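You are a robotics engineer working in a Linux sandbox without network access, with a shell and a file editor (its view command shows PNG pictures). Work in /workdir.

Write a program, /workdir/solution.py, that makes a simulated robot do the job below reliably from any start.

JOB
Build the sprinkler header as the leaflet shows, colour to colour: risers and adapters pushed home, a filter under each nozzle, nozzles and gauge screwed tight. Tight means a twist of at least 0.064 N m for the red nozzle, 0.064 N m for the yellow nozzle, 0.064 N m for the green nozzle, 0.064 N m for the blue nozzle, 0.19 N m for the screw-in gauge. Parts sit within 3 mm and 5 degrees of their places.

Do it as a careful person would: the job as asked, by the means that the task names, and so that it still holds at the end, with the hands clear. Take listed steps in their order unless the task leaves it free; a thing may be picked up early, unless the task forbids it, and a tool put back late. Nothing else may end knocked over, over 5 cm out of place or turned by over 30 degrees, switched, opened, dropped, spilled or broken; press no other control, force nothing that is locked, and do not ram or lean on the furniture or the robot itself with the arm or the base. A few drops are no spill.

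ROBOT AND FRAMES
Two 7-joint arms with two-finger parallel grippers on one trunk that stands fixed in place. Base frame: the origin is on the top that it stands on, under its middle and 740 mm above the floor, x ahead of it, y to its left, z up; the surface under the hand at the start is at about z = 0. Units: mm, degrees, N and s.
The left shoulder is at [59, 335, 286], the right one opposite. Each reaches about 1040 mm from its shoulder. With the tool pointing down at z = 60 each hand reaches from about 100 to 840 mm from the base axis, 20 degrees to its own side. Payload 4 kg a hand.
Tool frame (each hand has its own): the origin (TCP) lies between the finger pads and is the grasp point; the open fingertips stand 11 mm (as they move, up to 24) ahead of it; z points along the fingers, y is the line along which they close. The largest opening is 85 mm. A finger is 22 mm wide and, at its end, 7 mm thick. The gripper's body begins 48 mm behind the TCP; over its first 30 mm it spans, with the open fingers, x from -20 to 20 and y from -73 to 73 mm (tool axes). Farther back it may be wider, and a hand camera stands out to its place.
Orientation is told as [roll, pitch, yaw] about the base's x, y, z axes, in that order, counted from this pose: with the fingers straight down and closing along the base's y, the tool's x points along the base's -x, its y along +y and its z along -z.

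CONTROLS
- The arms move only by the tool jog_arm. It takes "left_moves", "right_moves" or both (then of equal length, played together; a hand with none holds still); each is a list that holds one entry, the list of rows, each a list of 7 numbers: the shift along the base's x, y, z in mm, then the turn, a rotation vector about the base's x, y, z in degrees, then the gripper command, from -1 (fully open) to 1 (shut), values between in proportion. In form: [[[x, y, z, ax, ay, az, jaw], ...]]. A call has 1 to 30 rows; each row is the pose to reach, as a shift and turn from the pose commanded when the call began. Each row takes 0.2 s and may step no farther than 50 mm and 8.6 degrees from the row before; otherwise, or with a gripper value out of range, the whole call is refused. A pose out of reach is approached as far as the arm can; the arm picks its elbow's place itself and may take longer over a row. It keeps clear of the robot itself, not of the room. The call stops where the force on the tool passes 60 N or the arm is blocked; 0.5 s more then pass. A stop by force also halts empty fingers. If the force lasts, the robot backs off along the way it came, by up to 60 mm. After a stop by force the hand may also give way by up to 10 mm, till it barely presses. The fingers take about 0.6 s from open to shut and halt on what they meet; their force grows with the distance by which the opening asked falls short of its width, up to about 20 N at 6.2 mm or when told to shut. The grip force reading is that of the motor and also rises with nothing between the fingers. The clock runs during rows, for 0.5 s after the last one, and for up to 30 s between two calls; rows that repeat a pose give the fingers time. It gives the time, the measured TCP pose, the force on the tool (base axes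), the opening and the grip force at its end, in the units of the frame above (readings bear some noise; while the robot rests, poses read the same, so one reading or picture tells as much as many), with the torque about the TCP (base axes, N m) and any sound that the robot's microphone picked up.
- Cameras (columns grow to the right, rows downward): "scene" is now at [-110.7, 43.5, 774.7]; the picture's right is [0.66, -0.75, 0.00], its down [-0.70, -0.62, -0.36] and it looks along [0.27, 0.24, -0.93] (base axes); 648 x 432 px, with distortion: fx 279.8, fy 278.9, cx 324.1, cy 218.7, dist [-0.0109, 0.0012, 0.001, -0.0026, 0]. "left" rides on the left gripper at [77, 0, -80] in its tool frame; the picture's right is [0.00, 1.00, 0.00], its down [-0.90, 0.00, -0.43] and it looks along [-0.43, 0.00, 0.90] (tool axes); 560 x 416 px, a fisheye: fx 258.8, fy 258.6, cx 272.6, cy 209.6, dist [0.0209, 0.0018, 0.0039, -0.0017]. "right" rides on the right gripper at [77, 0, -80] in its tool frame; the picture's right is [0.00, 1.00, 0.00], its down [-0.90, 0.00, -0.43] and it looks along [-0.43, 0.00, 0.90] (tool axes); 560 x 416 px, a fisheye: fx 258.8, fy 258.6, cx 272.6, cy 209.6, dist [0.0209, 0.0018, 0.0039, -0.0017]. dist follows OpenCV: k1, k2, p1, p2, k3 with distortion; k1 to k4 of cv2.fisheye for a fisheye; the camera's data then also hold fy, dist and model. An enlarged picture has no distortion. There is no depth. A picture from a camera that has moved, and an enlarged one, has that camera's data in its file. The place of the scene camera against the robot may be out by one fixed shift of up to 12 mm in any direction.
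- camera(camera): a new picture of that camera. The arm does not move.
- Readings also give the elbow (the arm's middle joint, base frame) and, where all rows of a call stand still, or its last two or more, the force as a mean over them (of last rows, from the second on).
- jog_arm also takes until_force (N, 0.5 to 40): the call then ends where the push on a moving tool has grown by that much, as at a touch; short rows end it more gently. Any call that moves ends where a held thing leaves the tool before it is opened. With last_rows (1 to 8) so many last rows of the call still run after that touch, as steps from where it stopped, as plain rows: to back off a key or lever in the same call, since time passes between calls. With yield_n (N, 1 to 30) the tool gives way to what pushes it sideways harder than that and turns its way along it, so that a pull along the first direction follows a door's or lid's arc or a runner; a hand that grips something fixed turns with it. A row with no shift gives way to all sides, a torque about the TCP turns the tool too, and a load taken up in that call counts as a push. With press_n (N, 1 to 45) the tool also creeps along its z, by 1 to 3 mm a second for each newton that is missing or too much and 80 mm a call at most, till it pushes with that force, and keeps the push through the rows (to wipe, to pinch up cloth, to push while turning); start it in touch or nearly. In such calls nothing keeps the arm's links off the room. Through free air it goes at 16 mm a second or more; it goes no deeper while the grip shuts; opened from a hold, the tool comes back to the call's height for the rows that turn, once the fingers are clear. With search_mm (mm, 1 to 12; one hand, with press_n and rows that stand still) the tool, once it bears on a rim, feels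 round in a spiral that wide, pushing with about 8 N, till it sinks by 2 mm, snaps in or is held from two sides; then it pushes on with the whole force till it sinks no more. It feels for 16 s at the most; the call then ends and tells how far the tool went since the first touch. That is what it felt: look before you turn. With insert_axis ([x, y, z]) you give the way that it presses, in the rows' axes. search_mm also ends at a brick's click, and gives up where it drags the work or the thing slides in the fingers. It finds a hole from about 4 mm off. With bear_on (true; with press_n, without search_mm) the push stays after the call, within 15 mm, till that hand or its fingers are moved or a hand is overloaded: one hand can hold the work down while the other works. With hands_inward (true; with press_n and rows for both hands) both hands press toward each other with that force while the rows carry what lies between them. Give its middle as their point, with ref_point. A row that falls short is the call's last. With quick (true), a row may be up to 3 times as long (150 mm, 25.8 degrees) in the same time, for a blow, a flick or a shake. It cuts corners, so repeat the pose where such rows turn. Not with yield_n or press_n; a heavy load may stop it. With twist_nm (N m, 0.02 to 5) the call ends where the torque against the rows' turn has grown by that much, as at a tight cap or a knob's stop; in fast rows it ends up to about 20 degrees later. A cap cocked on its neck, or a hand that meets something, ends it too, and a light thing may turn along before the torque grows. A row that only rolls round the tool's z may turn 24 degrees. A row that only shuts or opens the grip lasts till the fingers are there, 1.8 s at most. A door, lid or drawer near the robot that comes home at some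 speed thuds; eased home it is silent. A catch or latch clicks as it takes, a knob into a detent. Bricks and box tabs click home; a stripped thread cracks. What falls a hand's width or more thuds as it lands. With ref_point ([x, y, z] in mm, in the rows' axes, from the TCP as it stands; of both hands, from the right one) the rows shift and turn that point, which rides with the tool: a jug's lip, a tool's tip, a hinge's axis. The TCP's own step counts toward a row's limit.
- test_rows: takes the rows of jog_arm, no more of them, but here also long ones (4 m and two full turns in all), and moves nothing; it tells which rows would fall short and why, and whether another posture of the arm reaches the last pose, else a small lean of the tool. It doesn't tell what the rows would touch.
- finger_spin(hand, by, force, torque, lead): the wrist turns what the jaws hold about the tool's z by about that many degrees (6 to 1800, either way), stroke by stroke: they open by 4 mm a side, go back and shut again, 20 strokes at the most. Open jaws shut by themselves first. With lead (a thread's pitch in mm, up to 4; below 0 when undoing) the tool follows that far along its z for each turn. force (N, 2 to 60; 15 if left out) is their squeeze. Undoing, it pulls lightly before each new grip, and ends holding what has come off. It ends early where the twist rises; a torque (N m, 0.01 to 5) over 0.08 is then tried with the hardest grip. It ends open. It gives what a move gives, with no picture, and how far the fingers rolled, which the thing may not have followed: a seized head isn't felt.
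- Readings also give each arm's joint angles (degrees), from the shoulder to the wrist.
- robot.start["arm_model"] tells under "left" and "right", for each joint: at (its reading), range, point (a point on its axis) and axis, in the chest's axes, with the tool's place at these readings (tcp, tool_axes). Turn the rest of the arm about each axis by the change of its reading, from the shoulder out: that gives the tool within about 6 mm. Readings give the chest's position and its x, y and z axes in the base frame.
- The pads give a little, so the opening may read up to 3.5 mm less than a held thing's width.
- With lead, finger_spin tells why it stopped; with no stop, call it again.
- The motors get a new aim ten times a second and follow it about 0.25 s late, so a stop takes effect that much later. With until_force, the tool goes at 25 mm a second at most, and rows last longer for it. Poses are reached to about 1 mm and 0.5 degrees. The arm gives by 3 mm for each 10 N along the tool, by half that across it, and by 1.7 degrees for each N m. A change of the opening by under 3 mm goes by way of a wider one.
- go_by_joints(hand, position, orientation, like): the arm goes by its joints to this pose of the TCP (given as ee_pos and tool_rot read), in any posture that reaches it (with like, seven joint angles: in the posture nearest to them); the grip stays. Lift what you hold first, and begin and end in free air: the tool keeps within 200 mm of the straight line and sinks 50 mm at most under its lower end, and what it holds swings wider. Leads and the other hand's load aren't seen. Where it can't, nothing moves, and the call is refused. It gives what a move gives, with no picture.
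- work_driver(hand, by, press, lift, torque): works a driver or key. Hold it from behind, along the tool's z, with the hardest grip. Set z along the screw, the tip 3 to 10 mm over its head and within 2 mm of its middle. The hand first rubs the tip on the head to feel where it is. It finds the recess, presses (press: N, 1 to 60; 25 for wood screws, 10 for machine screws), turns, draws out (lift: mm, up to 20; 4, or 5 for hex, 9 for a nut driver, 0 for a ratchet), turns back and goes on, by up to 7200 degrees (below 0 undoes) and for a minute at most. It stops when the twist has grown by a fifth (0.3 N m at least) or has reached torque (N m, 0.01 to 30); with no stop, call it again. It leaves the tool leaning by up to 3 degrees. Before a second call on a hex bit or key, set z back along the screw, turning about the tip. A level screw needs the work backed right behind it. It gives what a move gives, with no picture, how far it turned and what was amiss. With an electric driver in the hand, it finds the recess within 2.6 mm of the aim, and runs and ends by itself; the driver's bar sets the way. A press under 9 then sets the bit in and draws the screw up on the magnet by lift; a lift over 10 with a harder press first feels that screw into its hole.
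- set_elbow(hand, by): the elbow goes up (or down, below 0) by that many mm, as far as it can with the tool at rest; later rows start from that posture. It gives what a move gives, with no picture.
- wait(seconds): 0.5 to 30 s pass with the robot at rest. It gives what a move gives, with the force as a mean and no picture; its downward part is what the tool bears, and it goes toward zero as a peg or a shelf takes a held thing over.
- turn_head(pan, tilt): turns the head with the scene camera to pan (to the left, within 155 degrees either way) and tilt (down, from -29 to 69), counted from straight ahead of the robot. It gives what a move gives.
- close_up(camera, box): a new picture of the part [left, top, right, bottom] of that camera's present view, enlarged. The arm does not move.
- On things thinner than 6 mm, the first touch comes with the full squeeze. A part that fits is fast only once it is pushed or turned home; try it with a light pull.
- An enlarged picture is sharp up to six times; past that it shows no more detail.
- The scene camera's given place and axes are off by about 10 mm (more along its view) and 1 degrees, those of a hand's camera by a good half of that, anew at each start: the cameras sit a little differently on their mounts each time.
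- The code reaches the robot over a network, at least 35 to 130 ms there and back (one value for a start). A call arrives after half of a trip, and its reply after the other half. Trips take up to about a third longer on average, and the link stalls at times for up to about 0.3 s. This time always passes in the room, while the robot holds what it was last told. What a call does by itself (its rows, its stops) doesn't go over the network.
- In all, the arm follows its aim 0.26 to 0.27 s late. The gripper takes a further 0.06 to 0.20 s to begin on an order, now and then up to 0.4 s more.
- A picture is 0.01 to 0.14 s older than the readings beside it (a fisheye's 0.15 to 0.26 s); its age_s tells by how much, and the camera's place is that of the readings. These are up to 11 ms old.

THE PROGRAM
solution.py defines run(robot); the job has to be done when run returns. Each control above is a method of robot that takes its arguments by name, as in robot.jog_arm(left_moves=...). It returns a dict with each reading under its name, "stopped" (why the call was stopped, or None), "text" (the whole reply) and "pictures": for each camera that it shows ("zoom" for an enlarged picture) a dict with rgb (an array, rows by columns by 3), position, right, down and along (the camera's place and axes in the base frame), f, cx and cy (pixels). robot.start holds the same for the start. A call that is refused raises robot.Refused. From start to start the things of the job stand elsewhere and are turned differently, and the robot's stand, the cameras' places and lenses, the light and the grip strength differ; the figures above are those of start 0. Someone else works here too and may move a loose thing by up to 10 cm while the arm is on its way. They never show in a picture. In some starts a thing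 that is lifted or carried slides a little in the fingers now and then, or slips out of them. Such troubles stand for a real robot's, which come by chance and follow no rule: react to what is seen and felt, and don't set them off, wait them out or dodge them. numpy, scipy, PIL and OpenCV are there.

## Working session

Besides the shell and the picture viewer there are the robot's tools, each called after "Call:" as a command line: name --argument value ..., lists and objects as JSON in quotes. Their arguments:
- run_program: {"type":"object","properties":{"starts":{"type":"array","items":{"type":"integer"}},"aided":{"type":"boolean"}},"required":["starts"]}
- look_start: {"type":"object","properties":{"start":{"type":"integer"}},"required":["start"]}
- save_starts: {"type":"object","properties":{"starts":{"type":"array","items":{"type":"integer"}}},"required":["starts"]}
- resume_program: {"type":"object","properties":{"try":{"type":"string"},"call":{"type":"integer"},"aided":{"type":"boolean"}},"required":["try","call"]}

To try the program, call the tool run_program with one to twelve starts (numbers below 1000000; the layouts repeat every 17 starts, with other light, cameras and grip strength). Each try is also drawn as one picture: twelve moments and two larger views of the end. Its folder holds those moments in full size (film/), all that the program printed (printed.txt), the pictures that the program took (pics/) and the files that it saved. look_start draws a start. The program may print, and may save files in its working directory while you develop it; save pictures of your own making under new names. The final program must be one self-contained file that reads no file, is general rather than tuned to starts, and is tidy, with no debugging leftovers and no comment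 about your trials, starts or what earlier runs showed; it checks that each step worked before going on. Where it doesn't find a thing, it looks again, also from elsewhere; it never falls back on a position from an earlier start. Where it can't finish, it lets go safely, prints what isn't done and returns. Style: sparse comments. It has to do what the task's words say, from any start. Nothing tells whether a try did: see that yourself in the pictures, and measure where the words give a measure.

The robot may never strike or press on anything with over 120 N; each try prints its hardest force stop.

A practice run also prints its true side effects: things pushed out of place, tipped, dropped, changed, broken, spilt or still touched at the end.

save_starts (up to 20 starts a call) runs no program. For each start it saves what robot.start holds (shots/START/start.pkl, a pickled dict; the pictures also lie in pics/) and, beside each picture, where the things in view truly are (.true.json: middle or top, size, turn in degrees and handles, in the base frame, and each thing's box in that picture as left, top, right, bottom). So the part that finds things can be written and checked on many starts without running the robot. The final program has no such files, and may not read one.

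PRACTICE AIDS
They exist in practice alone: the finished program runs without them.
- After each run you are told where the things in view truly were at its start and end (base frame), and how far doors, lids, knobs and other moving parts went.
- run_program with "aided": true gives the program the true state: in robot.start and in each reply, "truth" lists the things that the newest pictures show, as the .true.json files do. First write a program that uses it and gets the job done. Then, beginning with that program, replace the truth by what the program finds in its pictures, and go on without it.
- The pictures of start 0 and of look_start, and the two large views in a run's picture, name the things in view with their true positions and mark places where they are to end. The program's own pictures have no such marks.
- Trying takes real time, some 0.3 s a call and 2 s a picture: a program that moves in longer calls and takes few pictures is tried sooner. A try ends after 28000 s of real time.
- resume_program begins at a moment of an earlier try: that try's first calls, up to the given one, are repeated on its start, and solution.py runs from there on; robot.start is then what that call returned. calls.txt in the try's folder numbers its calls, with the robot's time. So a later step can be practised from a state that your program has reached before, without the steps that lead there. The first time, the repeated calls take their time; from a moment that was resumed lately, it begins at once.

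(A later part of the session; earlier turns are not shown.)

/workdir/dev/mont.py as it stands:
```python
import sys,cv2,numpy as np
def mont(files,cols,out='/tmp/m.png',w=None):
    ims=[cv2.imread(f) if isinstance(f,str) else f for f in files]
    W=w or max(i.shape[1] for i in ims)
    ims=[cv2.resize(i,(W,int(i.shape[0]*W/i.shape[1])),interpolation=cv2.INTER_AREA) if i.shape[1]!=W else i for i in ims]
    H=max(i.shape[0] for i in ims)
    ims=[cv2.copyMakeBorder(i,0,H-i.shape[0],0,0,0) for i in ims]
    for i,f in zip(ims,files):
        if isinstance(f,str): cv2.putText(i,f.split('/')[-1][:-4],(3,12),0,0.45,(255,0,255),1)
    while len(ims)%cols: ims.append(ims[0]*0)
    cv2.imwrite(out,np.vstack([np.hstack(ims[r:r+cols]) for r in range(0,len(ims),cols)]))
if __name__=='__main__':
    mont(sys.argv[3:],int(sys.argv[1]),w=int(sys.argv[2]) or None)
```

View /tmp/m.png

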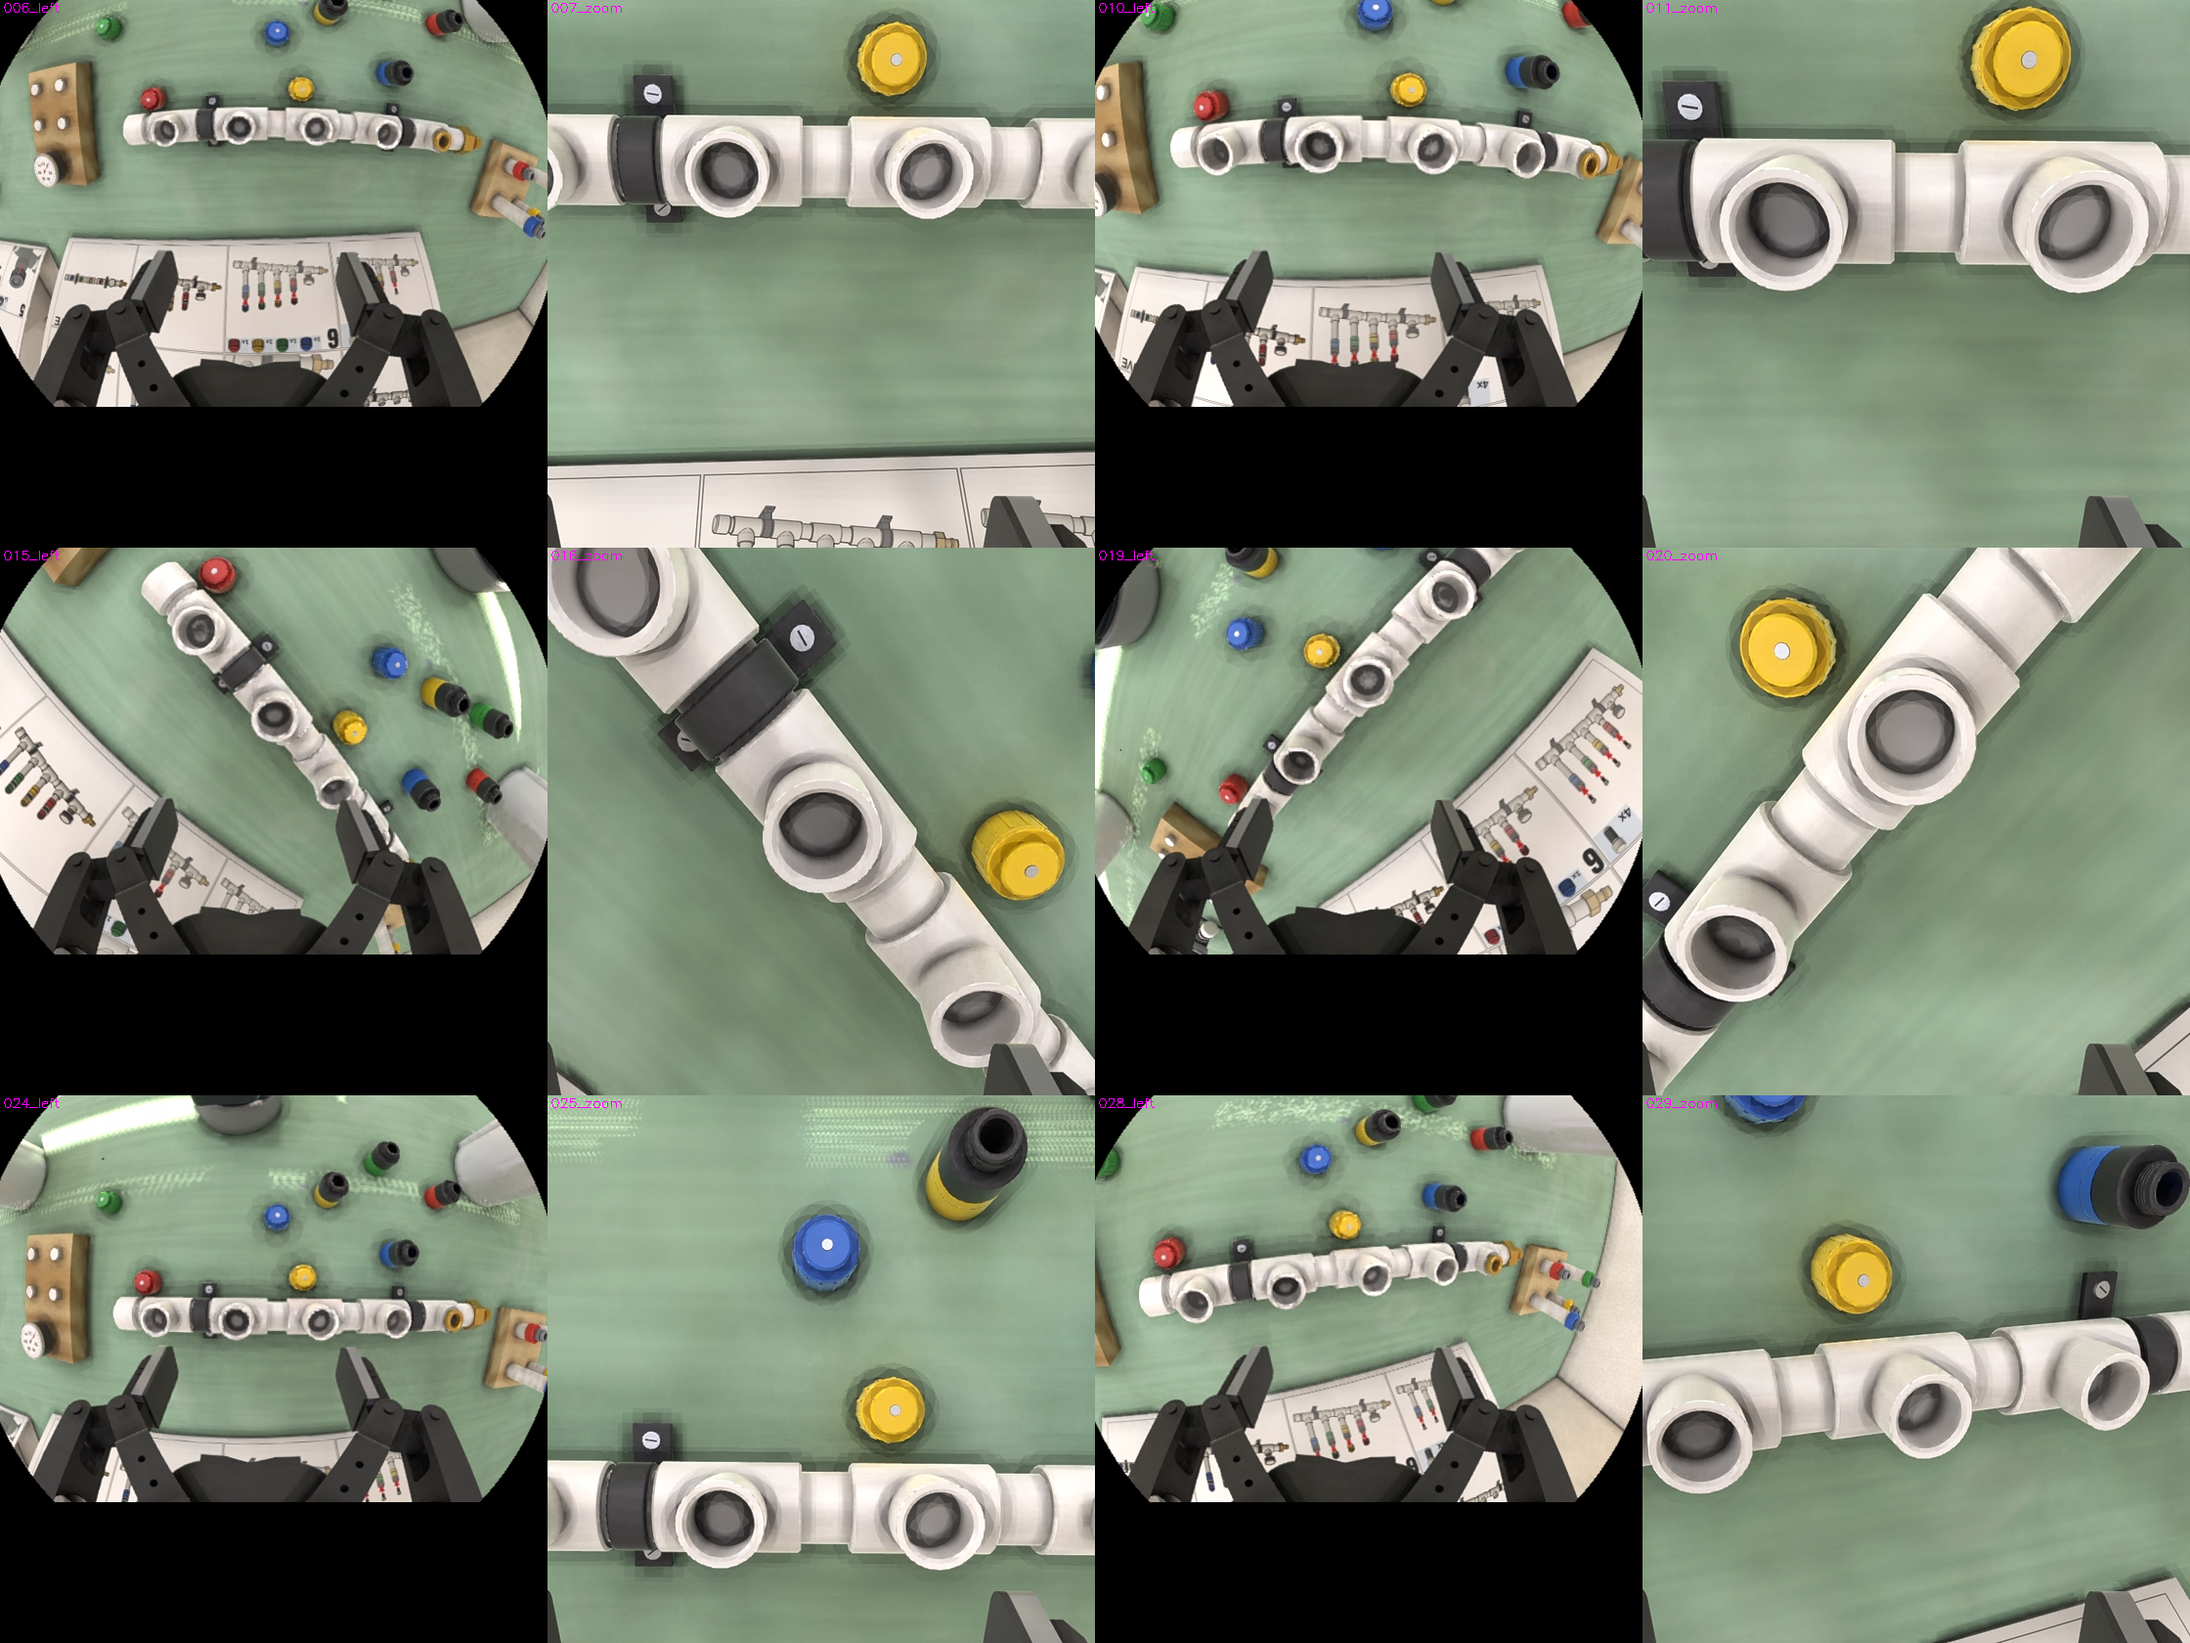

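```bash
cd /workdir; cat > dev/cam.py <<'E'
import numpy as np, cv2, json
from scipy.spatial.transform import Rotation as Ro
class View:
    def __init__(s,pic,fix=None):
        s.rgb=np.asarray(pic['rgb']); s.pic=pic
        R=np.array([pic['right'],pic['down'],pic['along']],float).T
        s.R0=Ro.from_matrix(R).as_matrix(); s.p0=np.array(pic['position'],float)
        s.f=np.array([pic['f'],pic.get('fy',pic['f'])]); s.c=np.array([pic['cx'],pic['cy']])
        s.model=pic.get('model'); s.k=pic.get('dist')
        s.fix(np.zeros(6) if fix is None else fix)
    def fix(s,d):
        s.R=s.R0@Ro.from_rotvec(d[3:6],degrees=True).as_matrix(); s.p=s.p0+s.R0@d[:3]
    def project(s,P):
        q=(np.asarray(P,float)-s.p)@s.R
        if s.model=='fisheye':
            r=np.hypot(q[...,0],q[...,1])+1e-9; t=np.arctan2(r,q[...,2]); k=s.k; t2=t*t
            m=q[...,:2]*(t*(1+t2*(k[0]+t2*(k[1]+t2*(k[2]+t2*k[3]))))/r)[...,None]
        else:
            m=q[...,:2]/np.maximum(q[...,2:],1e-3)
            if s.model=='radial':
                k=s.k; x,y=m[...,0],m[...,1]; r2=x*x+y*y; g=1+r2*(k[0]+r2*k[1])
                m=np.stack([x*g+2*k[2]*x*y+k[3]*(r2+2*x*x),y*g+k[2]*(r2+2*y*y)+2*k[3]*x*y],-1)
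        return m*s.f+s.c
    def ray(s,uv):
        m=(np.asarray(uv,float)-s.c)/s.f
        if s.model=='fisheye':
            r=np.linalg.norm(m,axis=-1)+1e-9; t=r.copy(); k=s.k
            for _ in range(8):
                t2=t*t; t=r/(1+t2*(k[0]+t2*(k[1]+t2*(k[2]+t2*k[3]))))
            q=np.concatenate([m*(np.sin(t)/r)[...,None],np.cos(t)[...,None]],-1)
        else:
            if s.model=='radial':
                m=cv2.undistortPoints(m.reshape(-1,1,2),np.eye(3),np.array(s.k,float)).reshape(m.shape)
            q=np.concatenate([m,np.ones_like(m[...,:1])],-1); q/=np.linalg.norm(q,axis=-1,keepdims=True)
        return q@s.R.T
    def onz(s,uv,z):
        d=s.ray(uv); return s.p+d*((z-s.p[2])/d[...,2])[...,None]
    def sample(s,P,img=None):
        uv=s.project(P).astype(np.float32)
        return cv2.remap(s.rgb if img is None else img,uv[...,0],uv[...,1],cv2.INTER_LINEAR)
def load(f,fix=None):
    p=json.load(open(f[:-4]+'.json')); p['rgb']=cv2.imread(f)[:,:,::-1].copy(); return View(p,fix)
def circle(v,c,r,w,sign):
    c=np.array(c,float); g=v.rgb.astype(np.float32).min(2)
    a=np.linspace(0,2*np.pi,90,endpoint=False); u=np.stack([np.cos(a),np.sin(a),0*a],1)
    for ww in (w,w/2,min(w/3,0.8)):
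        rs=np.linspace(max(r-ww,.2),r+ww,61)
        P=c+u[:,None]*rs[None,:,None]
        uv=v.project(P); H,W=g.shape
        ok=((uv>1)&(uv<[W-2,H-2])).all((1,2))
        if ok.sum()<60: return None
        I=v.sample(P,g); d=sign*cv2.Sobel(cv2.GaussianBlur(I,(0,0),1.5,sigmaY=.5),cv2.CV_32F,1,0)
        j=d.argmax(1); rr=rs[j]; A=np.c_[u[:,:2],np.ones(90)]; wt=ok*1.
        for it in range(15):
            x=np.linalg.lstsq(A*wt[:,None],rr*wt,rcond=None)[0]; e=A@x-rr
            wt=ok/np.sqrt(1+(e/max(.05,ww*.7**it))**2)**2
        c[:2]+=x[:2]; r=x[2]
    return c,r,np.median(abs(e))
E
cat > /tmp/b.py <<'E'
import sys; sys.path.insert(0,'/workdir/dev')
from cam import *; import glob
from scipy.optimize import least_squares
fs=sorted(glob.glob('/workdir/runs/003_start6/pics/*zoom.png'))[1:]
V=[load(f) for f in fs]
v=V[0]
for uv in ([189,178],[390,177]): print(v.onz(np.array(uv),50),v.onz(np.array(uv),60))
print(v.onz(np.array([357,61]),25))
obs=[]
for i,v in enumerate(V):
    g=v.rgb.min(2)
    for k,P in enumerate([[214,71,25],[154,45,25]]):
        uv=v.project(P)
        if not ((uv>40)&(uv<520)).all(): continue
        x,y=uv.astype(int); w=cv2.GaussianBlur(g,(0,0),3)[y-28:y+28,x-28:x+28]
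        yy,xx=np.unravel_index(w.argmax(),w.shape)
        c=circle(v,v.onz(np.array([x-28+xx,y-28+yy]),25),2,1.5,-1)
        print(i,k,c)
        if c and c[2]<.1: obs.append((i,k,v.project(c[0])))
import pickle; pickle.dump(obs,open('/tmp/obs.pkl','wb'))
E
python3 /tmp/b.py
```

```text
[255.08103413   5.59169814  50.        ] [253.65952305   6.59118775  60.        ]
[254.82280011  74.07145414  50.        ] [253.41255578  72.0831708   60.        ]
[219.0191838   63.99593303  25.        ]
0 0 (array([218.86822232,  63.84068215,  25.        ]), np.float64(1.7997591779757691), np.float64(0.018017773490425215))
3 0 (array([213.85047355,  64.26874107,  25.        ]), np.float64(1.82343701957882), np.float64(0.009208523514572131))
4 0 (array([216.00488908,  62.67928489,  25.        ]), np.float64(1.7641217497278827), np.float64(0.026782698672197958))
4 1 (array([158.55231089,  38.13878085,  25.        ]), np.float64(1.868168973068869), np.float64(0.03191059120937478))
5 0 (array([217.25083316,  64.83606051,  25.        ]), np.float64(1.7931739401788445), np.float64(0.032660761643276914))
7 0 (array([208.53936259,  75.38579566,  25.        ]), np.float64(2.2337595697439885), np.float64(0.13567420293739363))
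```

```bash
cd /workdir; cat > /tmp/b.py <<'E'
import sys; sys.path.insert(0,'/workdir/dev')
from cam import *; import glob
from scipy.optimize import least_squares
np.set_printoptions(precision=2,suppress=True,linewidth=160)
fs=sorted(glob.glob('/workdir/runs/003_start6/pics/*zoom.png'))[1:]
V=[load(f) for f in fs]
def coarse(v,P,r,sign,R=12):
    n=int((R+r+2)*4); g=np.arange(-n,n+1)/4; X,Y=np.meshgrid(g,g)
    I=v.sample(np.stack([X+P[0],Y+P[1],X*0+P[2]],-1)).min(2).astype(np.float32)
    m=int((r[-1] if np.ndim(r) else r)*4+6); k=np.arange(-m,m+1)/4; d=np.hypot(*np.meshgrid(k,k))-r
    K=(sign*d*np.exp(-d*d/.5)).astype(np.float32); K-=K.mean()
    S=cv2.filter2D(I,-1,K); S[np.hypot(X,Y)>R]=-1e9
    i=S.argmax(); return np.array([X.flat[i]+P[0],Y.flat[i]+P[1],P[2]])
obs=[]
F=[([214,71,25],1.8,-1),([154,45,25],1.8,-1),([250,10,55],10.9,1),([250,78,55],10.9,1),([250,-58,55],10.9,1),([250,146,55],10.9,1)]
for i,v in enumerate(V):
    for k,(P,r,sg) in enumerate(F):
        uv=v.project(P)
        if not ((uv>30)&(uv<530)).all(): continue
        if k<2: c=circle(v,coarse(v,P,r,sg),r,1,sg)
        else:
            c=circle(v,coarse(v,P,14,-1),14,1.5,-1)
            if c: c=circle(v,c[0],c[1]*.79,1.2,1)
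        print(i,k,c and (c[0],round(c[1],2),round(c[2],2)))
        if c and c[2]<.07: obs.append((i,k,v.project(c[0])))
ks=sorted({o[1] for o in obs})
def res(x):
    for v in V: v.fix(x[:6])
    return np.concatenate([V[i].project(x[6+3*ks.index(k):][:3])-uv for i,k,uv in obs])
x=np.r_[np.zeros(6),np.concatenate([F[k][0] for k in ks])]
s=least_squares(res,x,loss='soft_l1')
print(s.x[:6]); print(s.x[6:].reshape(-1,3))
for o,e in zip(obs,s.fun.reshape(-1,2)): print(o[:2],e)
E
python3 /tmp/b.py
```

```text
0 0 (array([218.85,  63.85,  25.  ]), np.float64(1.8), np.float64(0.02))
0 2 (array([254.6 ,   4.07,  55.  ]), np.float64(10.81), np.float64(0.02))
0 3 (array([255.17,  73.86,  55.  ]), np.float64(10.8), np.float64(0.03))
1 0 (array([219.44,  63.78,  25.  ]), np.float64(1.81), np.float64(0.02))
1 2 (array([254.9 ,   4.72,  55.  ]), np.float64(10.76), np.float64(0.02))
1 3 (array([255.47,  74.08,  55.  ]), np.float64(10.74), np.float64(0.02))
2 2 (array([257.45,   9.6 ,  55.  ]), np.float64(10.76), np.float64(0.02))
2 3 (array([258.11,  78.67,  55.  ]), np.float64(10.7), np.float64(0.03))
3 0 (array([213.86,  64.27,  25.  ]), np.float64(1.81), np.float64(0.02))
3 2 (array([248.87,   2.46,  55.  ]), np.float64(10.73), np.float64(0.03))
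3 3 (array([249.38,  71.86,  55.  ]), np.float64(10.77), np.float64(0.02))
4 0 (array([216.01,  62.67,  25.  ]), np.float64(1.77), np.float64(0.02))
4 1 (array([158.58,  38.13,  25.  ]), np.float64(1.87), np.float64(0.03))
4 2 (array([251.54,   3.7 ,  55.  ]), np.float64(10.69), np.float64(0.03))
4 3 (array([252.03,  72.69,  55.  ]), np.float64(10.66), np.float64(0.03))
5 0 (array([217.29,  64.85,  25.  ]), np.float64(1.79), np.float64(0.03))
5 2 (array([254.03,   7.08,  55.  ]), np.float64(10.66), np.float64(0.02))
5 3 (array([254.44,  75.92,  55.  ]), np.float64(10.64), np.float64(0.02))
5 5 (array([254.82, 144.57,  55.  ]), np.float64(10.61), np.float64(0.05))
6 2 (array([240.34,  16.45,  55.  ]), np.float64(10.41), np.float64(0.23))
6 4 (array([239.36, -54.77,  55.  ]), np.float64(10.28), np.float64(0.14))
7 0 (array([217.33,  62.45,  25.  ]), np.float64(1.79), np.float64(0.03))
7 2 (array([254.57,   4.02,  55.  ]), np.float64(10.69), np.float64(0.02))
7 3 (array([255.04,  72.98,  55.  ]), np.float64(10.66), np.float64(0.03))
[ 4.82 -1.49 -9.91 -0.17  0.24 -0.57]
[[213.81  69.8   24.99]
 [155.82  43.3   30.88]
 [250.21   9.32  62.68]
 [250.07  79.09  62.42]
 [255.2  159.26  50.14]]
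(0, 0) [0.3  0.87]
(0, 2) [0.79 0.5 ]
(0, 3) [-0.2   0.53]
(1, 0) [-1.14 -0.39]
(1, 2) [-1.72  0.07]
(1, 3) [-1.85 -0.01]
(2, 2) [0.17 0.44]
(2, 3) [0.57 0.17]
(3, 0) [0.21 0.49]
(3, 2) [ 0.27 -0.46]
(3, 3) [ 0.54 -0.14]
(4, 0) [ 0.08 -0.39]
(4, 1) [0. 0.]
(4, 2) [ 0.03 -0.44]
(4, 3) [-0.17 -0.47]
(5, 0) [-0.09 -0.87]
(5, 2) [-0.57 -0.72]
(5, 3) [-0.58 -0.67]
(5, 5) [0. 0.]
(7, 0) [1.05 0.23]
(7, 2) [0.   0.42]
(7, 3) [0.77 0.38]
```

```bash
cd /workdir; cat > dev/bot.py <<'E'
import pickle, time
np.set_printoptions(precision=2,suppress=True,linewidth=200)
def rot(r=0,p=0,y=0): return Ro.from_euler('xyz',[r,p,y],degrees=True)
class Bot:
    def __init__(s,robot):
        s.robot=robot; s.r=robot.start
        if 'left_ee_pos' not in s.r: s.r=robot.wait(seconds=0.5)
        s.jaw={h:(-1 if s.r[h+'_finger_gap']>84 else 1) for h in('left','right')}
        s.fix={'left':np.array([4.82,-1.49,-9.91,-0.17,0.24,-0.57]),'right':np.zeros(6),'scene':np.zeros(6)}
    def pos(s,h): return np.array(s.r[h+'_ee_pos'])
    def ori(s,h): return rot(*s.r[h+'_tool_rot'])
    def show(s,h,tag=''):
        r=s.r; extra=[l for l in r['text'].split('\n') if not l.startswith(('time:','left_','right_','chest','head pan','left joints','right joints'))]
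        print(tag,r['time'],r[h+'_ee_pos'],r[h+'_tool_rot'],'F',r[h+'_ft_force'],'T',r[h+'_torque'],'gap',r[h+'_finger_gap'],r[h+'_grasp_force'],r['stopped'] or '',extra or '')
    def jog(s,h,rows,tag='',quiet=False,**kw):
        s.r=s.robot.jog_arm(**{h+'_moves':[[[float(x) for x in q] for q in rows]]},**kw)
        if not quiet or s.r['stopped']: s.show(h,tag)
        return s.r
    def move(s,h,p,o=None,jaw=None,step=40,quiet=True,hold=0,**kw):
        if jaw is not None: s.jaw[h]=jaw
        d=np.array(p,float)-s.pos(h); w=np.zeros(3) if o is None else (o*s.ori(h).inv()).as_rotvec(degrees=True)
        n=int(max(np.linalg.norm(d)/step,np.linalg.norm(w)/8))+1
        rows=[[*(d*(i+1)/n),*(w*(i+1)/n),s.jaw[h]] for i in range(n)]
        return s.jog(h,rows+rows[-1:]*hold,'move %s'%np.array(p),quiet,**kw)
    def fine(s,h,p,o,n=2,quiet=True):
        for _ in range(n+1):
            s.move(h,p,o,quiet=quiet)
            if np.linalg.norm(s.pos(h)-p)<.25: break
    def rel(s,h,d,n=1,w=(0,0,0),quiet=False,hold=0,**kw):
        rows=[[*(np.array(d)*(i+1)/n),*(np.array(w)*(i+1)/n),s.jaw[h]] for i in range(n)]
        return s.jog(h,rows+rows[-1:]*hold,'rel %s %s'%(d,kw or ''),quiet,**kw)
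    def grip(s,h,gap):
        s.jaw[h]=1-2*gap/85
        return s.jog(h,[[0,0,0,0,0,0,s.jaw[h]]],'grip')
    def call(s,name,h,**kw):
        s.r=getattr(s.robot,name)(**kw); s.show(h,name+str(kw)); return s.r
    def zoom(s,cam,P,half):
        v=View(s.robot.camera(camera=cam)['pictures'][cam],s.fix[cam]) 
        uv=v.project(P); H,W=v.rgb.shape[:2]
        x=int(np.clip(uv[0]-half,0,W-2*half)); y=int(np.clip(uv[1]-half,0,H-2*half))
        return View(s.robot.close_up(camera=cam,box=[x,y,x+2*half,y+2*half])['pictures']['zoom'],s.fix[cam])
def coarse(v,P,r,sign,R=12):
    n=int((R+r+2)*4); g=np.arange(-n,n+1)/4; X,Y=np.meshgrid(g,g)
    I=v.sample(np.stack([X+P[0],Y+P[1],X*0+P[2]],-1)).min(2).astype(np.float32)
    m=int(r*4+6); k=np.arange(-m,m+1)/4; d=np.hypot(*np.meshgrid(k,k))-r
    K=(sign*d*np.exp(-d*d/.5)).astype(np.float32); K-=K.mean()
    S=cv2.filter2D(I,-1,K); S[np.hypot(X,Y)>R]=-1e9
    i=S.argmax(); return np.array([X.flat[i]+P[0],Y.flat[i]+P[1],P[2]])
E
cat > dev/x.sh <<'E'
#!/bin/bash
cd /workdir; cat dev/cam.py dev/bot.py - > solution.py
E
chmod +x dev/x.sh
cat > dev/last.sh <<'E'
#!/bin/bash
cd /workdir; d=$(ls -dt runs/* | head -1); echo $d; cut -c1-${1:-330} $d/printed.txt
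E
chmod +x dev/last.sh
dev/x.sh <<'E'
def run(robot):
    b=Bot(robot); L='left'; R='right'
    b.move(R,[400,-450,300],rot())
    b.move(L,[310,215,150],rot()); b.fine(L,[300,225,120],rot(),quiet=False)
    b.zoom(L,[250,225,62],50)
    b.move(L,[250,225,110],rot()); b.zoom(L,[250,225,62],60)
    b.move(L,[300,225,200],rot())
    b.move(L,[330,400,220],rot()); b.zoom(L,[300,420,90],90)
    b.move(L,[270,400,180],rot(0,-35,0)); b.zoom(L,[300,420,90],90)
    b.move(L,[300,225,200],rot())
    b.move(L,[290,-150,180],rot())
    b.move(L,[300,-235,130],rot())
    v=b.zoom(L,[281,-235,62],60)
    c=circle(v,coarse(v,[281,-235,62],19,-1),19,2,-1); print(c)
    b.move(L,[230,-235,110],rot())
    v=b.zoom(L,[220,-230,42],80)
    b.move(L,[c[0][0],c[0][1],100],rot()); b.fine(L,[c[0][0],c[0][1],54],rot(),quiet=False)
    b.zoom(L,b.pos(L),80)
    b.grip(L,0)
    b.rel(L,[0,0,30],3); b.rel(L,[0,0,80],3)
    b.zoom(L,b.pos(L),80)
    b.move(L,[300,-100,170],rot())
    b.move(R,[300,-300,220],rot(0,0,90)); b.move(R,[300,-190,190],rot(0,0,90)*rot(0,-50,0))
    b.zoom(R,b.pos(L),50)
E
```

```text
(no output)
```

Call:
run_program --starts '[6]'

```text
start 6: the program ran to its end; ended at 38 s after 41 calls; force stops 0; side effects: sh gauge is still touched; picture: runs/004_start6/film.png
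truly, at the start (base frame, mm): filter screen middle [184.0, -205.0, 27.0], turned -94.0 degrees; filter screen middle [180.0, -251.0, 27.0], turned -94.0 degrees; filter screen middle [230.0, -209.0, 27.0], turned -94.0 degrees; filter screen middle [226.0, -254.0, 27.0], turned -94.0 degrees; red-collared riser middle [274.0, 397.0, 43.0], turned -95.0 degrees; red spray adapter middle [110.0, 239.0, 24.0], turned -99.0 degrees; red nozzle middle [219.0, -92.0, 13.0], turned -126.0 degrees; yellow-collared riser middle [339.0, 451.0, 52.0], turned -95.0 degrees; yellow spray adapter middle [124.0, 98.0, 24.0], turned -92.0 degrees; yellow nozzle middle [214.0, 71.0, 13.0], turned -55.0 degrees; green-collared riser middle [279.0, 457.0, 61.0], turned -95.0 degrees; green spray adapter middle [80.0, 159.0, 24.0], turned -118.0 degrees; green nozzle middle [125.0, -148.0, 13.0], turned -101.0 degrees; blue-collared riser middle [334.0, 392.0, 70.0], turned -95.0 degrees; blue spray adapter middle [186.0, 174.0, 24.0], turned -70.0 degrees; blue nozzle middle [154.0, 45.0, 13.0], turned -60.0 degrees
truly, at the end (base frame, mm): filter screen middle [184.0, -205.0, 27.0], turned -94.0 degrees; filter screen middle [180.0, -251.0, 27.0], turned -94.0 degrees; filter screen middle [229.0, -209.0, 27.0], turned -94.0 degrees; filter screen middle [226.0, -255.0, 27.0], turned -94.0 degrees; red-collared riser middle [274.0, 397.0, 43.0], turned -95.0 degrees; red spray adapter middle [110.0, 239.0, 24.0], turned -99.0 degrees; red nozzle middle [219.0, -92.0, 13.0], turned -126.0 degrees; yellow-collared riser middle [339.0, 451.0, 52.0], turned -95.0 degrees; yellow spray adapter middle [124.0, 98.0, 24.0], turned -92.0 degrees; yellow nozzle middle [214.0, 71.0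, 13.0], turned -55.0 degrees; green-collared riser middle [279.0, 457.0, 61.0], turned -95.0 degrees; green spray adapter middle [80.0, 159.0, 24.0], turned -118.0 degrees; green nozzle middle [125.0, -148.0, 13.0], turned -101.0 degrees; blue-collared riser middle [334.0, 392.0, 70.0], turned -95.0 degrees; blue spray adapter middle [186.0, 174.0, 24.0], turned -70.0 degrees; blue nozzle middle [154.0, 45.0, 13.0], turned -60.0 degrees
move [300 225 120] 4.6 [298.6, 225.8, 119.9] [0.0, 0.0, 0.0] F [-0.2, 0.4, 0.2] T [-0.02, -0.04, -0.02] gap 85.6 0.0  
move [300 225 120] 5.4 [299.8, 225.7, 120.1] [0.0, 0.0, 0.0] F [0.7, 0.3, 0.8] T [0.01, -0.02, -0.02] gap 85.6 0.1  
move [300 225 120] 6.2 [300.6, 225.6, 119.1] [0.0, 0.0, 0.0] F [-0.5, 0.2, -0.2] T [0.0, -0.03, 0.03] gap 85.6 0.0  
(array([ 279.73, -236.71,   62.  ]), np.float64(19.70186965550396), np.float64(0.24393440749611806))
move [ 279.73 -236.71   54.  ] 25.0 [280.2, -236.9, 54.6] [0.0, -0.2, 0.0] F [0.4, -0.8, 0.2] T [0.04, 0.02, 0.0] gap 85.6 0.0  
move [ 279.73 -236.71   54.  ] 25.8 [279.3, -236.7, 54.0] [-0.1, -0.2, 0.0] F [-0.6, -0.2, -0.3] T [0.04, 0.0, 0.01] gap 85.6 0.0  
move [ 279.73 -236.71   54.  ] 26.6 [279.3, -236.6, 53.9] [-0.1, -0.2, 0.0] F [-0.1, 0.7, 1.0] T [0.02, 0.02, 0.01] gap 85.6 0.0  
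grip 28.4 [279.4, -237.0, 55.4] [0.0, 0.1, -0.1] F [-1.4, 0.0, 4.8] T [0.05, -0.02, 0.01] gap 42.8 30.8  
rel [0, 0, 30]  29.6 [279.3, -237.1, 84.2] [0.0, 0.2, -0.1] F [-0.6, 0.3, -0.6] T [-0.04, 0.0, 0.0] gap 42.8 30.3  
rel [0, 0, 80]  30.8 [279.2, -235.4, 163.9] [0.1, 0.2, -0.1] F [0.0, -0.1, -1.1] T [0.01, 0.03, -0.05] gap 42.8 30.6
```

```bash
cd /workdir; dev/last.sh; d=$(ls -dt runs/* | head -1); python3 dev/mont.py 3 560 $d/pics/*zoom.png; tail -8 $d/calls.txt
```

```text
runs/004_start6
move [300 225 120] 4.6 [298.6, 225.8, 119.9] [0.0, 0.0, 0.0] F [-0.2, 0.4, 0.2] T [-0.02, -0.04, -0.02] gap 85.6 0.0  
move [300 225 120] 5.4 [299.8, 225.7, 120.1] [0.0, 0.0, 0.0] F [0.7, 0.3, 0.8] T [0.01, -0.02, -0.02] gap 85.6 0.1  
move [300 225 120] 6.2 [300.6, 225.6, 119.1] [0.0, 0.0, 0.0] F [-0.5, 0.2, -0.2] T [0.0, -0.03, 0.03] gap 85.6 0.0  
(array([ 279.73, -236.71,   62.  ]), np.float64(19.70186965550396), np.float64(0.24393440749611806))
move [ 279.73 -236.71   54.  ] 25.0 [280.2, -236.9, 54.6] [0.0, -0.2, 0.0] F [0.4, -0.8, 0.2] T [0.04, 0.02, 0.0] gap 85.6 0.0  
move [ 279.73 -236.71   54.  ] 25.8 [279.3, -236.7, 54.0] [-0.1, -0.2, 0.0] F [-0.6, -0.2, -0.3] T [0.04, 0.0, 0.01] gap 85.6 0.0  
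move [ 279.73 -236.71   54.  ] 26.6 [279.3, -236.6, 53.9] [-0.1, -0.2, 0.0] F [-0.1, 0.7, 1.0] T [0.02, 0.02, 0.01] gap 85.6 0.0  
grip 28.4 [279.4, -237.0, 55.4] [0.0, 0.1, -0.1] F [-1.4, 0.0, 4.8] T [0.05, -0.02, 0.01] gap 42.8 30.8  
rel [0, 0, 30]  29.6 [279.3, -237.1, 84.2] [0.0, 0.2, -0.1] F [-0.6, 0.3, -0.6] T [-0.04, 0.0, 0.0] gap 42.8 30.3  
rel [0, 0, 80]  30.8 [279.2, -235.4, 163.9] [0.1, 0.2, -0.1] F [0.0, -0.1, -1.1] T [0.01, 0.03, -0.05] gap 42.8 30.6  
34 30.8 s jog_arm
35 30.9 s camera
36 30.9 s close_up
37 32.4 s jog_arm
38 35.4 s jog_arm
39 37.6 s jog_arm
40 37.6 s camera
41 37.7 s close_up
```

View /tmp/m.png

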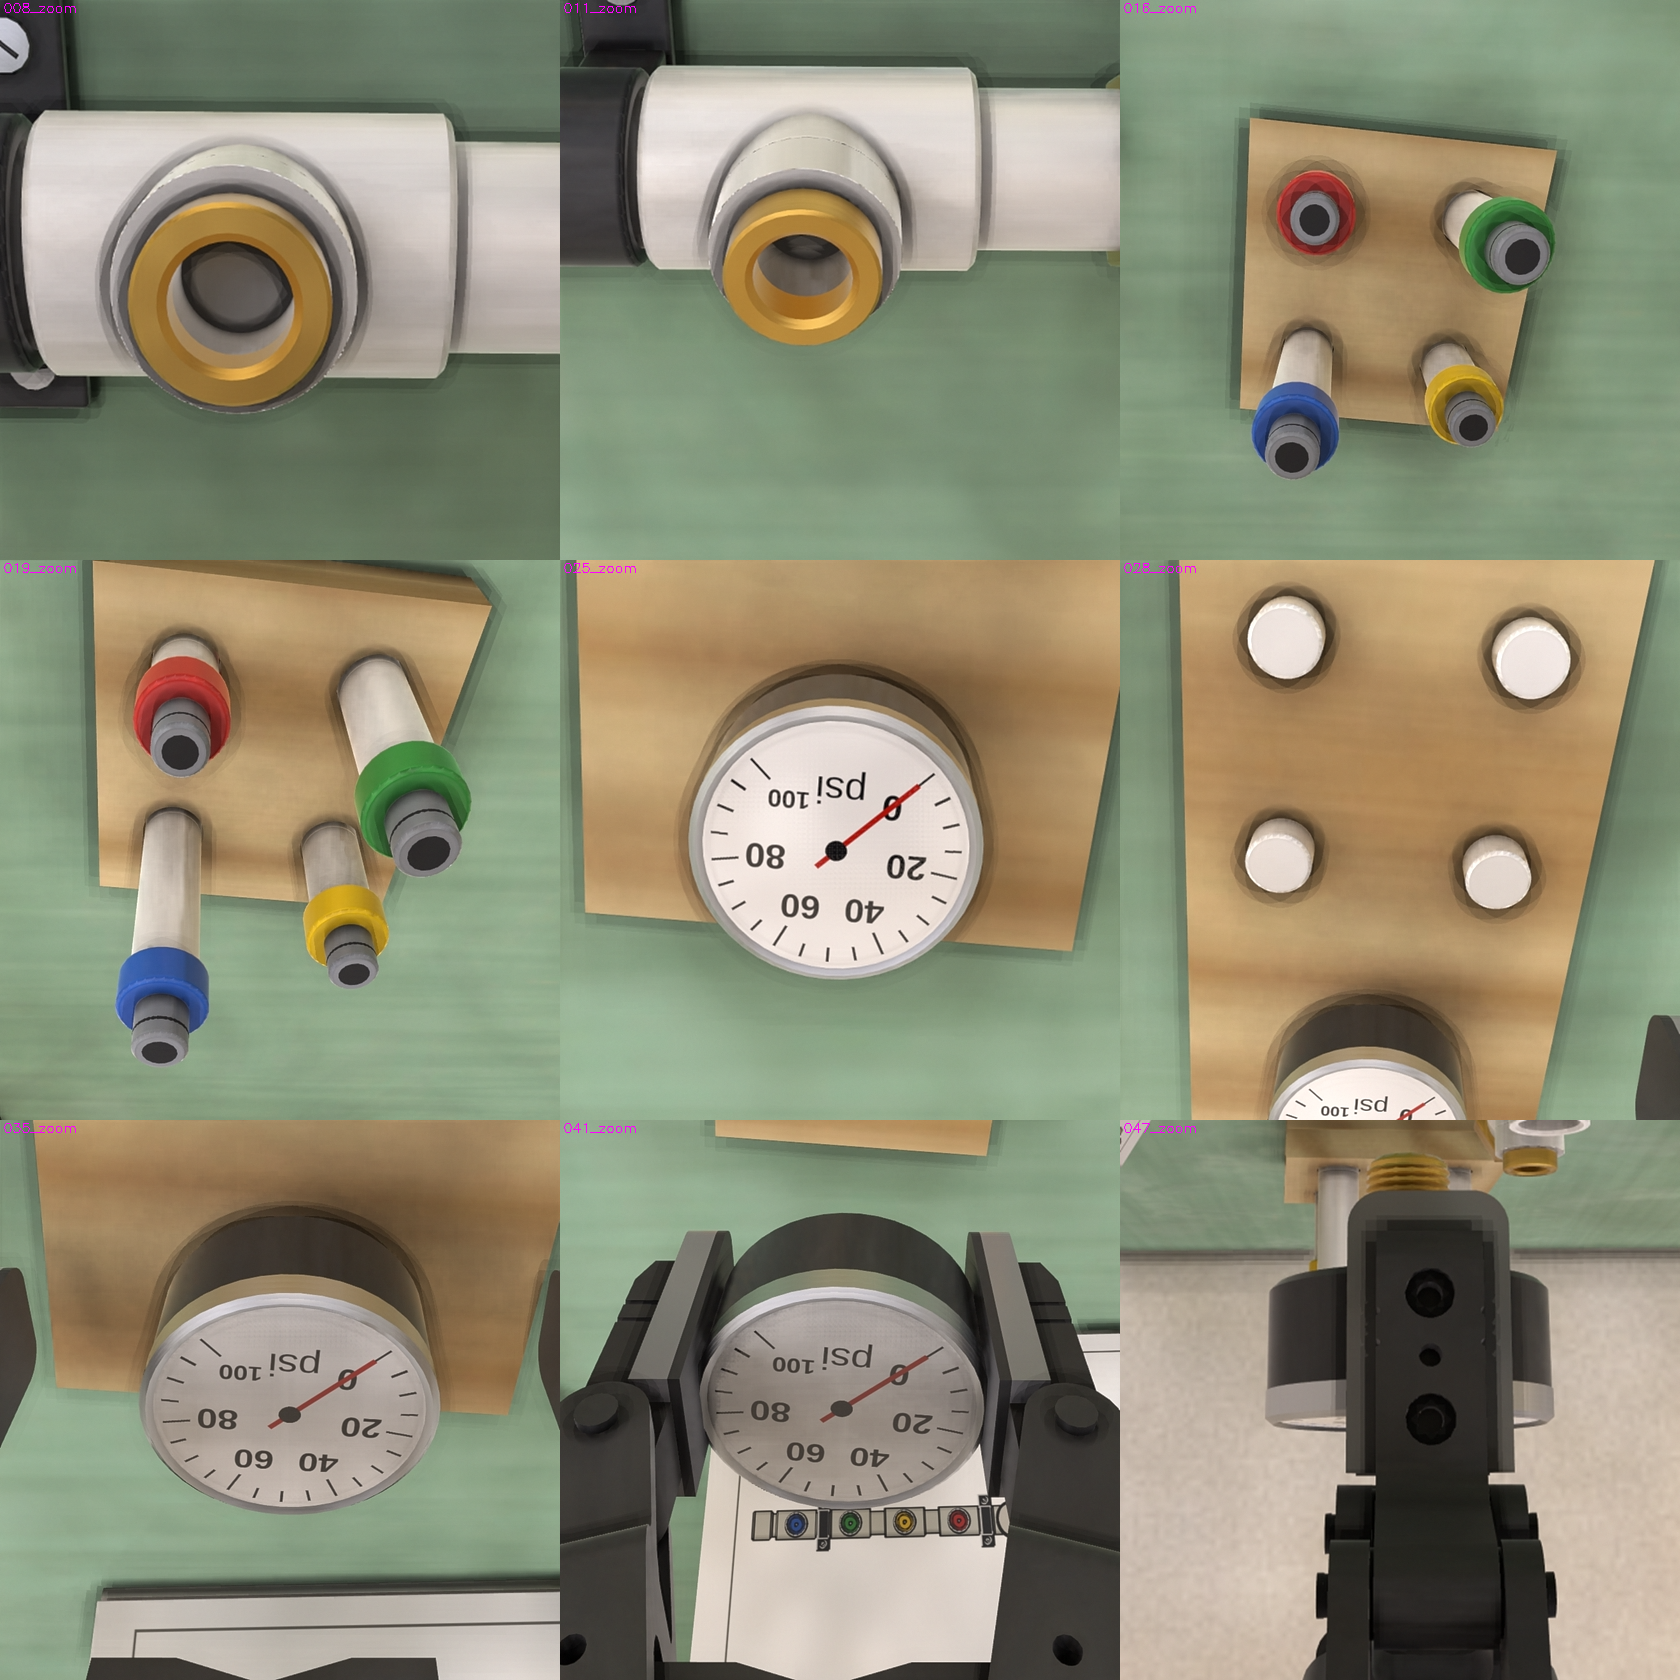

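```bash
cd /workdir; dev/x.sh <<'E'
def run(robot):
    b=Bot(robot); L='left'; R='right'
    def p(t): print(t,b.r['time'],b.pos(L),b.r['left_tool_rot'])
    b.move(L,[300,100,200],rot()); p('m')
    for i in range(3): b.r=robot.wait(seconds=0.5); p('wait')
    for i in range(4): b.rel(L,[0,0,0],quiet=True); p('zero')
    for i in range(2): b.rel(L,[0,0,0],5,quiet=True); p('zero5')
    for i in range(6): b.rel(L,[0.3,0,0],quiet=True); p('x+.3')
    for i in range(6): b.rel(L,[0,-.5,0],quiet=True); p('y-.5')
    for i in range(3):
        b.rel(L,[0,0,20],2,quiet=True); p('up')
        b.rel(L,[0,0,-20],2,quiet=True); p('dn')
    for i in range(3):
        b.rel(L,[0,0,20],2,quiet=True,hold=3); p('up h')
        b.rel(L,[0,0,-20],8,quiet=True,hold=3); p('dn h')
    for i in range(2):
        b.rel(L,[0,50,0],2,quiet=True,hold=3); p('y h')
        b.rel(L,[0,-50,0],2,quiet=True,hold=3); p('-y h')
    for i in range(6): b.rel(L,[0,0,-2],quiet=True,until_force=3); p('z uf')
E
```

```text
(no output)
```

Call:
run_program --starts '[6]'

```text
start 6: the program ran to its end; ended at 52 s after 44 calls; force stops 0; side effects: none; picture: runs/005_start6/film.png
truly, at the start (base frame, mm): filter screen middle [184.0, -205.0, 27.0], turned -94.0 degrees; filter screen middle [180.0, -251.0, 27.0], turned -94.0 degrees; filter screen middle [230.0, -209.0, 27.0], turned -94.0 degrees; filter screen middle [226.0, -254.0, 27.0], turned -94.0 degrees; red-collared riser middle [274.0, 397.0, 43.0], turned -95.0 degrees; red spray adapter middle [110.0, 239.0, 24.0], turned -99.0 degrees; red nozzle middle [219.0, -92.0, 13.0], turned -126.0 degrees; yellow-collared riser middle [339.0, 451.0, 52.0], turned -95.0 degrees; yellow spray adapter middle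 [124.0, 98.0, 24.0], turned -92.0 degrees; yellow nozzle middle [214.0, 71.0, 13.0], turned -55.0 degrees; green-collared riser middle [279.0, 457.0, 61.0], turned -95.0 degrees; green spray adapter middle [80.0, 159.0, 24.0], turned -118.0 degrees; green nozzle middle [125.0, -148.0, 13.0], turned -101.0 degrees; blue-collared riser middle [334.0, 392.0, 70.0], turned -95.0 degrees; blue spray adapter middle [186.0, 174.0, 24.0], turned -70.0 degrees; blue nozzle middle [154.0, 45.0, 13.0], turned -60.0 degrees
truly, at the end (base frame, mm): filter screen middle [184.0, -205.0, 27.0], turned -94.0 degrees; filter screen middle [180.0, -251.0, 27.0], turned -94.0 degrees; filter screen middle [230.0, -209.0, 27.0], turned -94.0 degrees; filter screen middle [226.0, -254.0, 27.0], turned -94.0 degrees; red-collared riser middle [274.0, 397.0, 43.0], turned -95.0 degrees; red spray adapter middle [110.0, 239.0, 24.0], turned -99.0 degrees; red nozzle middle [219.0, -92.0, 13.0], turned -126.0 degrees; yellow-collared riser middle [339.0, 451.0, 52.0], turned -95.0 degrees; yellow spray adapter middle [124.0, 98.0, 24.0], turned -92.0 degrees; yellow nozzle middle [214.0, 71.0, 13.0], turned -55.0 degrees; green-collared riser middle [279.0, 457.0, 61.0], turned -95.0 degrees; green spray adapter middle [80.0, 159.0, 24.0], turned -118.0 degrees; green nozzle middle [125.0, -148.0, 13.0], turned -101.0 degrees; blue-collared riser middle [334.0, 392.0, 70.0], turned -95.0 degrees; blue spray adapter middle [186.0, 174.0, 24.0], turned -70.0 degrees; blue nozzle middle [154.0, 45.0, 13.0], turned -60.0 degrees
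m 2.2 [300.1 100.  201.2] [0.0, -0.1, 0.0]
wait 3.2 [300.4  99.8 201. ] [0.0, 0.0, 0.0]
wait 4.3 [300.4  99.8 201.1] [0.0, 0.0, 0.0]
wait 5.4 [300.4  99.8 201.1] [0.0, 0.0, 0.0]
zero 6.2 [300.4  99.8 201.1] [0.0, 0.0, 0.0]
zero 7.0 [300.4  99.8 201.1] [0.0, 0.0, 0.0]
zero 7.7 [300.4  99.8 201.1] [0.0, 0.0, 0.0]
zero 8.5 [300.4  99.8 201.1] [0.0, 0.0, 0.0]
zero5 10.1 [300.4  99.8 201.1] [0.0, 0.0, 0.0]
zero5 11.7 [300.4  99.8 201.1] [0.0, 0.0, 0.0]
x+.3 12.5 [300.4  99.8 201.1] [0.0, 0.0, 0.0]
x+.3 13.3 [300.4  99.8 201.1] [0.0, 0.0, 0.0]
x+.3 14.1 [300.5  99.8 199.7] [0.0, 0.0, 0.0]
x+.3 14.9 [300.4  99.8 199.8] [0.0, 0.0, 0.0]
x+.3 15.7 [301.4  99.9 200.1] [0.0, 0.0, 0.0]
x+.3 16.5 [301.4  99.8 200. ] [0.0, 0.0, 0.0]
y-.5 17.2 [301.4  99.8 200.1] [0.0, 0.0, 0.0]
y-.5 18.1 [301.3  99.  200.9] [0.0, 0.0, 0.0]
y-.5 18.8 [301.2  97.9 199.7] [0.0, 0.0, 0.0]
y-.5 19.6 [301.3  97.9 199.9] [0.0, 0.0, 0.0]
y-.5 20.4 [301.4  96.8 199.9] [0.0, 0.0, 0.0]
y-.5 21.2 [300.6  96.7 199.9] [0.0, 0.0, 0.0]
up 22.2 [300.6  96.9 220.4] [0.0, 0.0, 0.0]
dn 23.2 [301.6  97.  199.4] [0.1, 0.1, 0.0]
up 24.2 [300.7  97.1 220.3] [0.0, 0.0, 0.0]
dn 25.3 [301.1  97.  199. ] [0.1, 0.1, 0.0]
up 26.3 [301.7  96.6 221. ] [-0.1, -0.1, 0.0]
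dn 27.3 [302.1  97.7 201.2] [0.0, 0.0, 0.0]
up h 28.9 [301.6  97.3 220.3] [0.0, 0.0, 0.0]
dn h 31.6 [301.8  97.1 199.5] [0.0, 0.0, 0.0]
up h 33.2 [301.   97.4 220.8] [0.0, 0.0, 0.0]
dn h 36.0 [301.2  97.4 200. ] [0.0, 0.0, 0.0]
up h 37.6 [302.1  97.5 218.9] [0.0, 0.0, 0.0]
dn h 40.4 [301.   96.3 201. ] [0.0, 0.0, 0.0]
y h 42.0 [302.3 147.2 200.7] [0.0, 0.0, 0.0]
-y h 43.6 [300.1  97.4 200.8] [0.0, 0.0, 0.0]
y h 45.2 [302.4 147.1 199.5] [0.0, 0.0, 0.0]
-y h 46.8 [302.   97.3 200.6] [0.0, 0.0, 0.0]
z uf 47.6 [302.1  97.4 197.9] [0.0, 0.0, 0.0]
z uf 48.4 [301.   97.1 195.6] [0.0, 0.0, 0.0]
z uf 49.2 [301.8  97.1 194.4] [0.0, 0.0, 0.0]
z uf 50.0 [301.6  98.1 192. ] [0.0, 0.0, 0.0]
z uf 50.7 [301.8  98.1 189.9] [0.0, 0.0, 0.0]
z uf 51.5 [301.8  96.9 188. ] [0.0, 0.0, 0.0]
```

```bash
cd /workdir; dev/last.sh | head -22
```

```text
runs/005_start6
m 2.2 [300.1 100.  201.2] [0.0, -0.1, 0.0]
wait 3.2 [300.4  99.8 201. ] [0.0, 0.0, 0.0]
wait 4.3 [300.4  99.8 201.1] [0.0, 0.0, 0.0]
wait 5.4 [300.4  99.8 201.1] [0.0, 0.0, 0.0]
zero 6.2 [300.4  99.8 201.1] [0.0, 0.0, 0.0]
zero 7.0 [300.4  99.8 201.1] [0.0, 0.0, 0.0]
zero 7.7 [300.4  99.8 201.1] [0.0, 0.0, 0.0]
zero 8.5 [300.4  99.8 201.1] [0.0, 0.0, 0.0]
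zero5 10.1 [300.4  99.8 201.1] [0.0, 0.0, 0.0]
zero5 11.7 [300.4  99.8 201.1] [0.0, 0.0, 0.0]
x+.3 12.5 [300.4  99.8 201.1] [0.0, 0.0, 0.0]
x+.3 13.3 [300.4  99.8 201.1] [0.0, 0.0, 0.0]
x+.3 14.1 [300.5  99.8 199.7] [0.0, 0.0, 0.0]
x+.3 14.9 [300.4  99.8 199.8] [0.0, 0.0, 0.0]
x+.3 15.7 [301.4  99.9 200.1] [0.0, 0.0, 0.0]
x+.3 16.5 [301.4  99.8 200. ] [0.0, 0.0, 0.0]
y-.5 17.2 [301.4  99.8 200.1] [0.0, 0.0, 0.0]
y-.5 18.1 [301.3  99.  200.9] [0.0, 0.0, 0.0]
y-.5 18.8 [301.2  97.9 199.7] [0.0, 0.0, 0.0]
y-.5 19.6 [301.3  97.9 199.9] [0.0, 0.0, 0.0]
y-.5 20.4 [301.4  96.8 199.9] [0.0, 0.0, 0.0]
```

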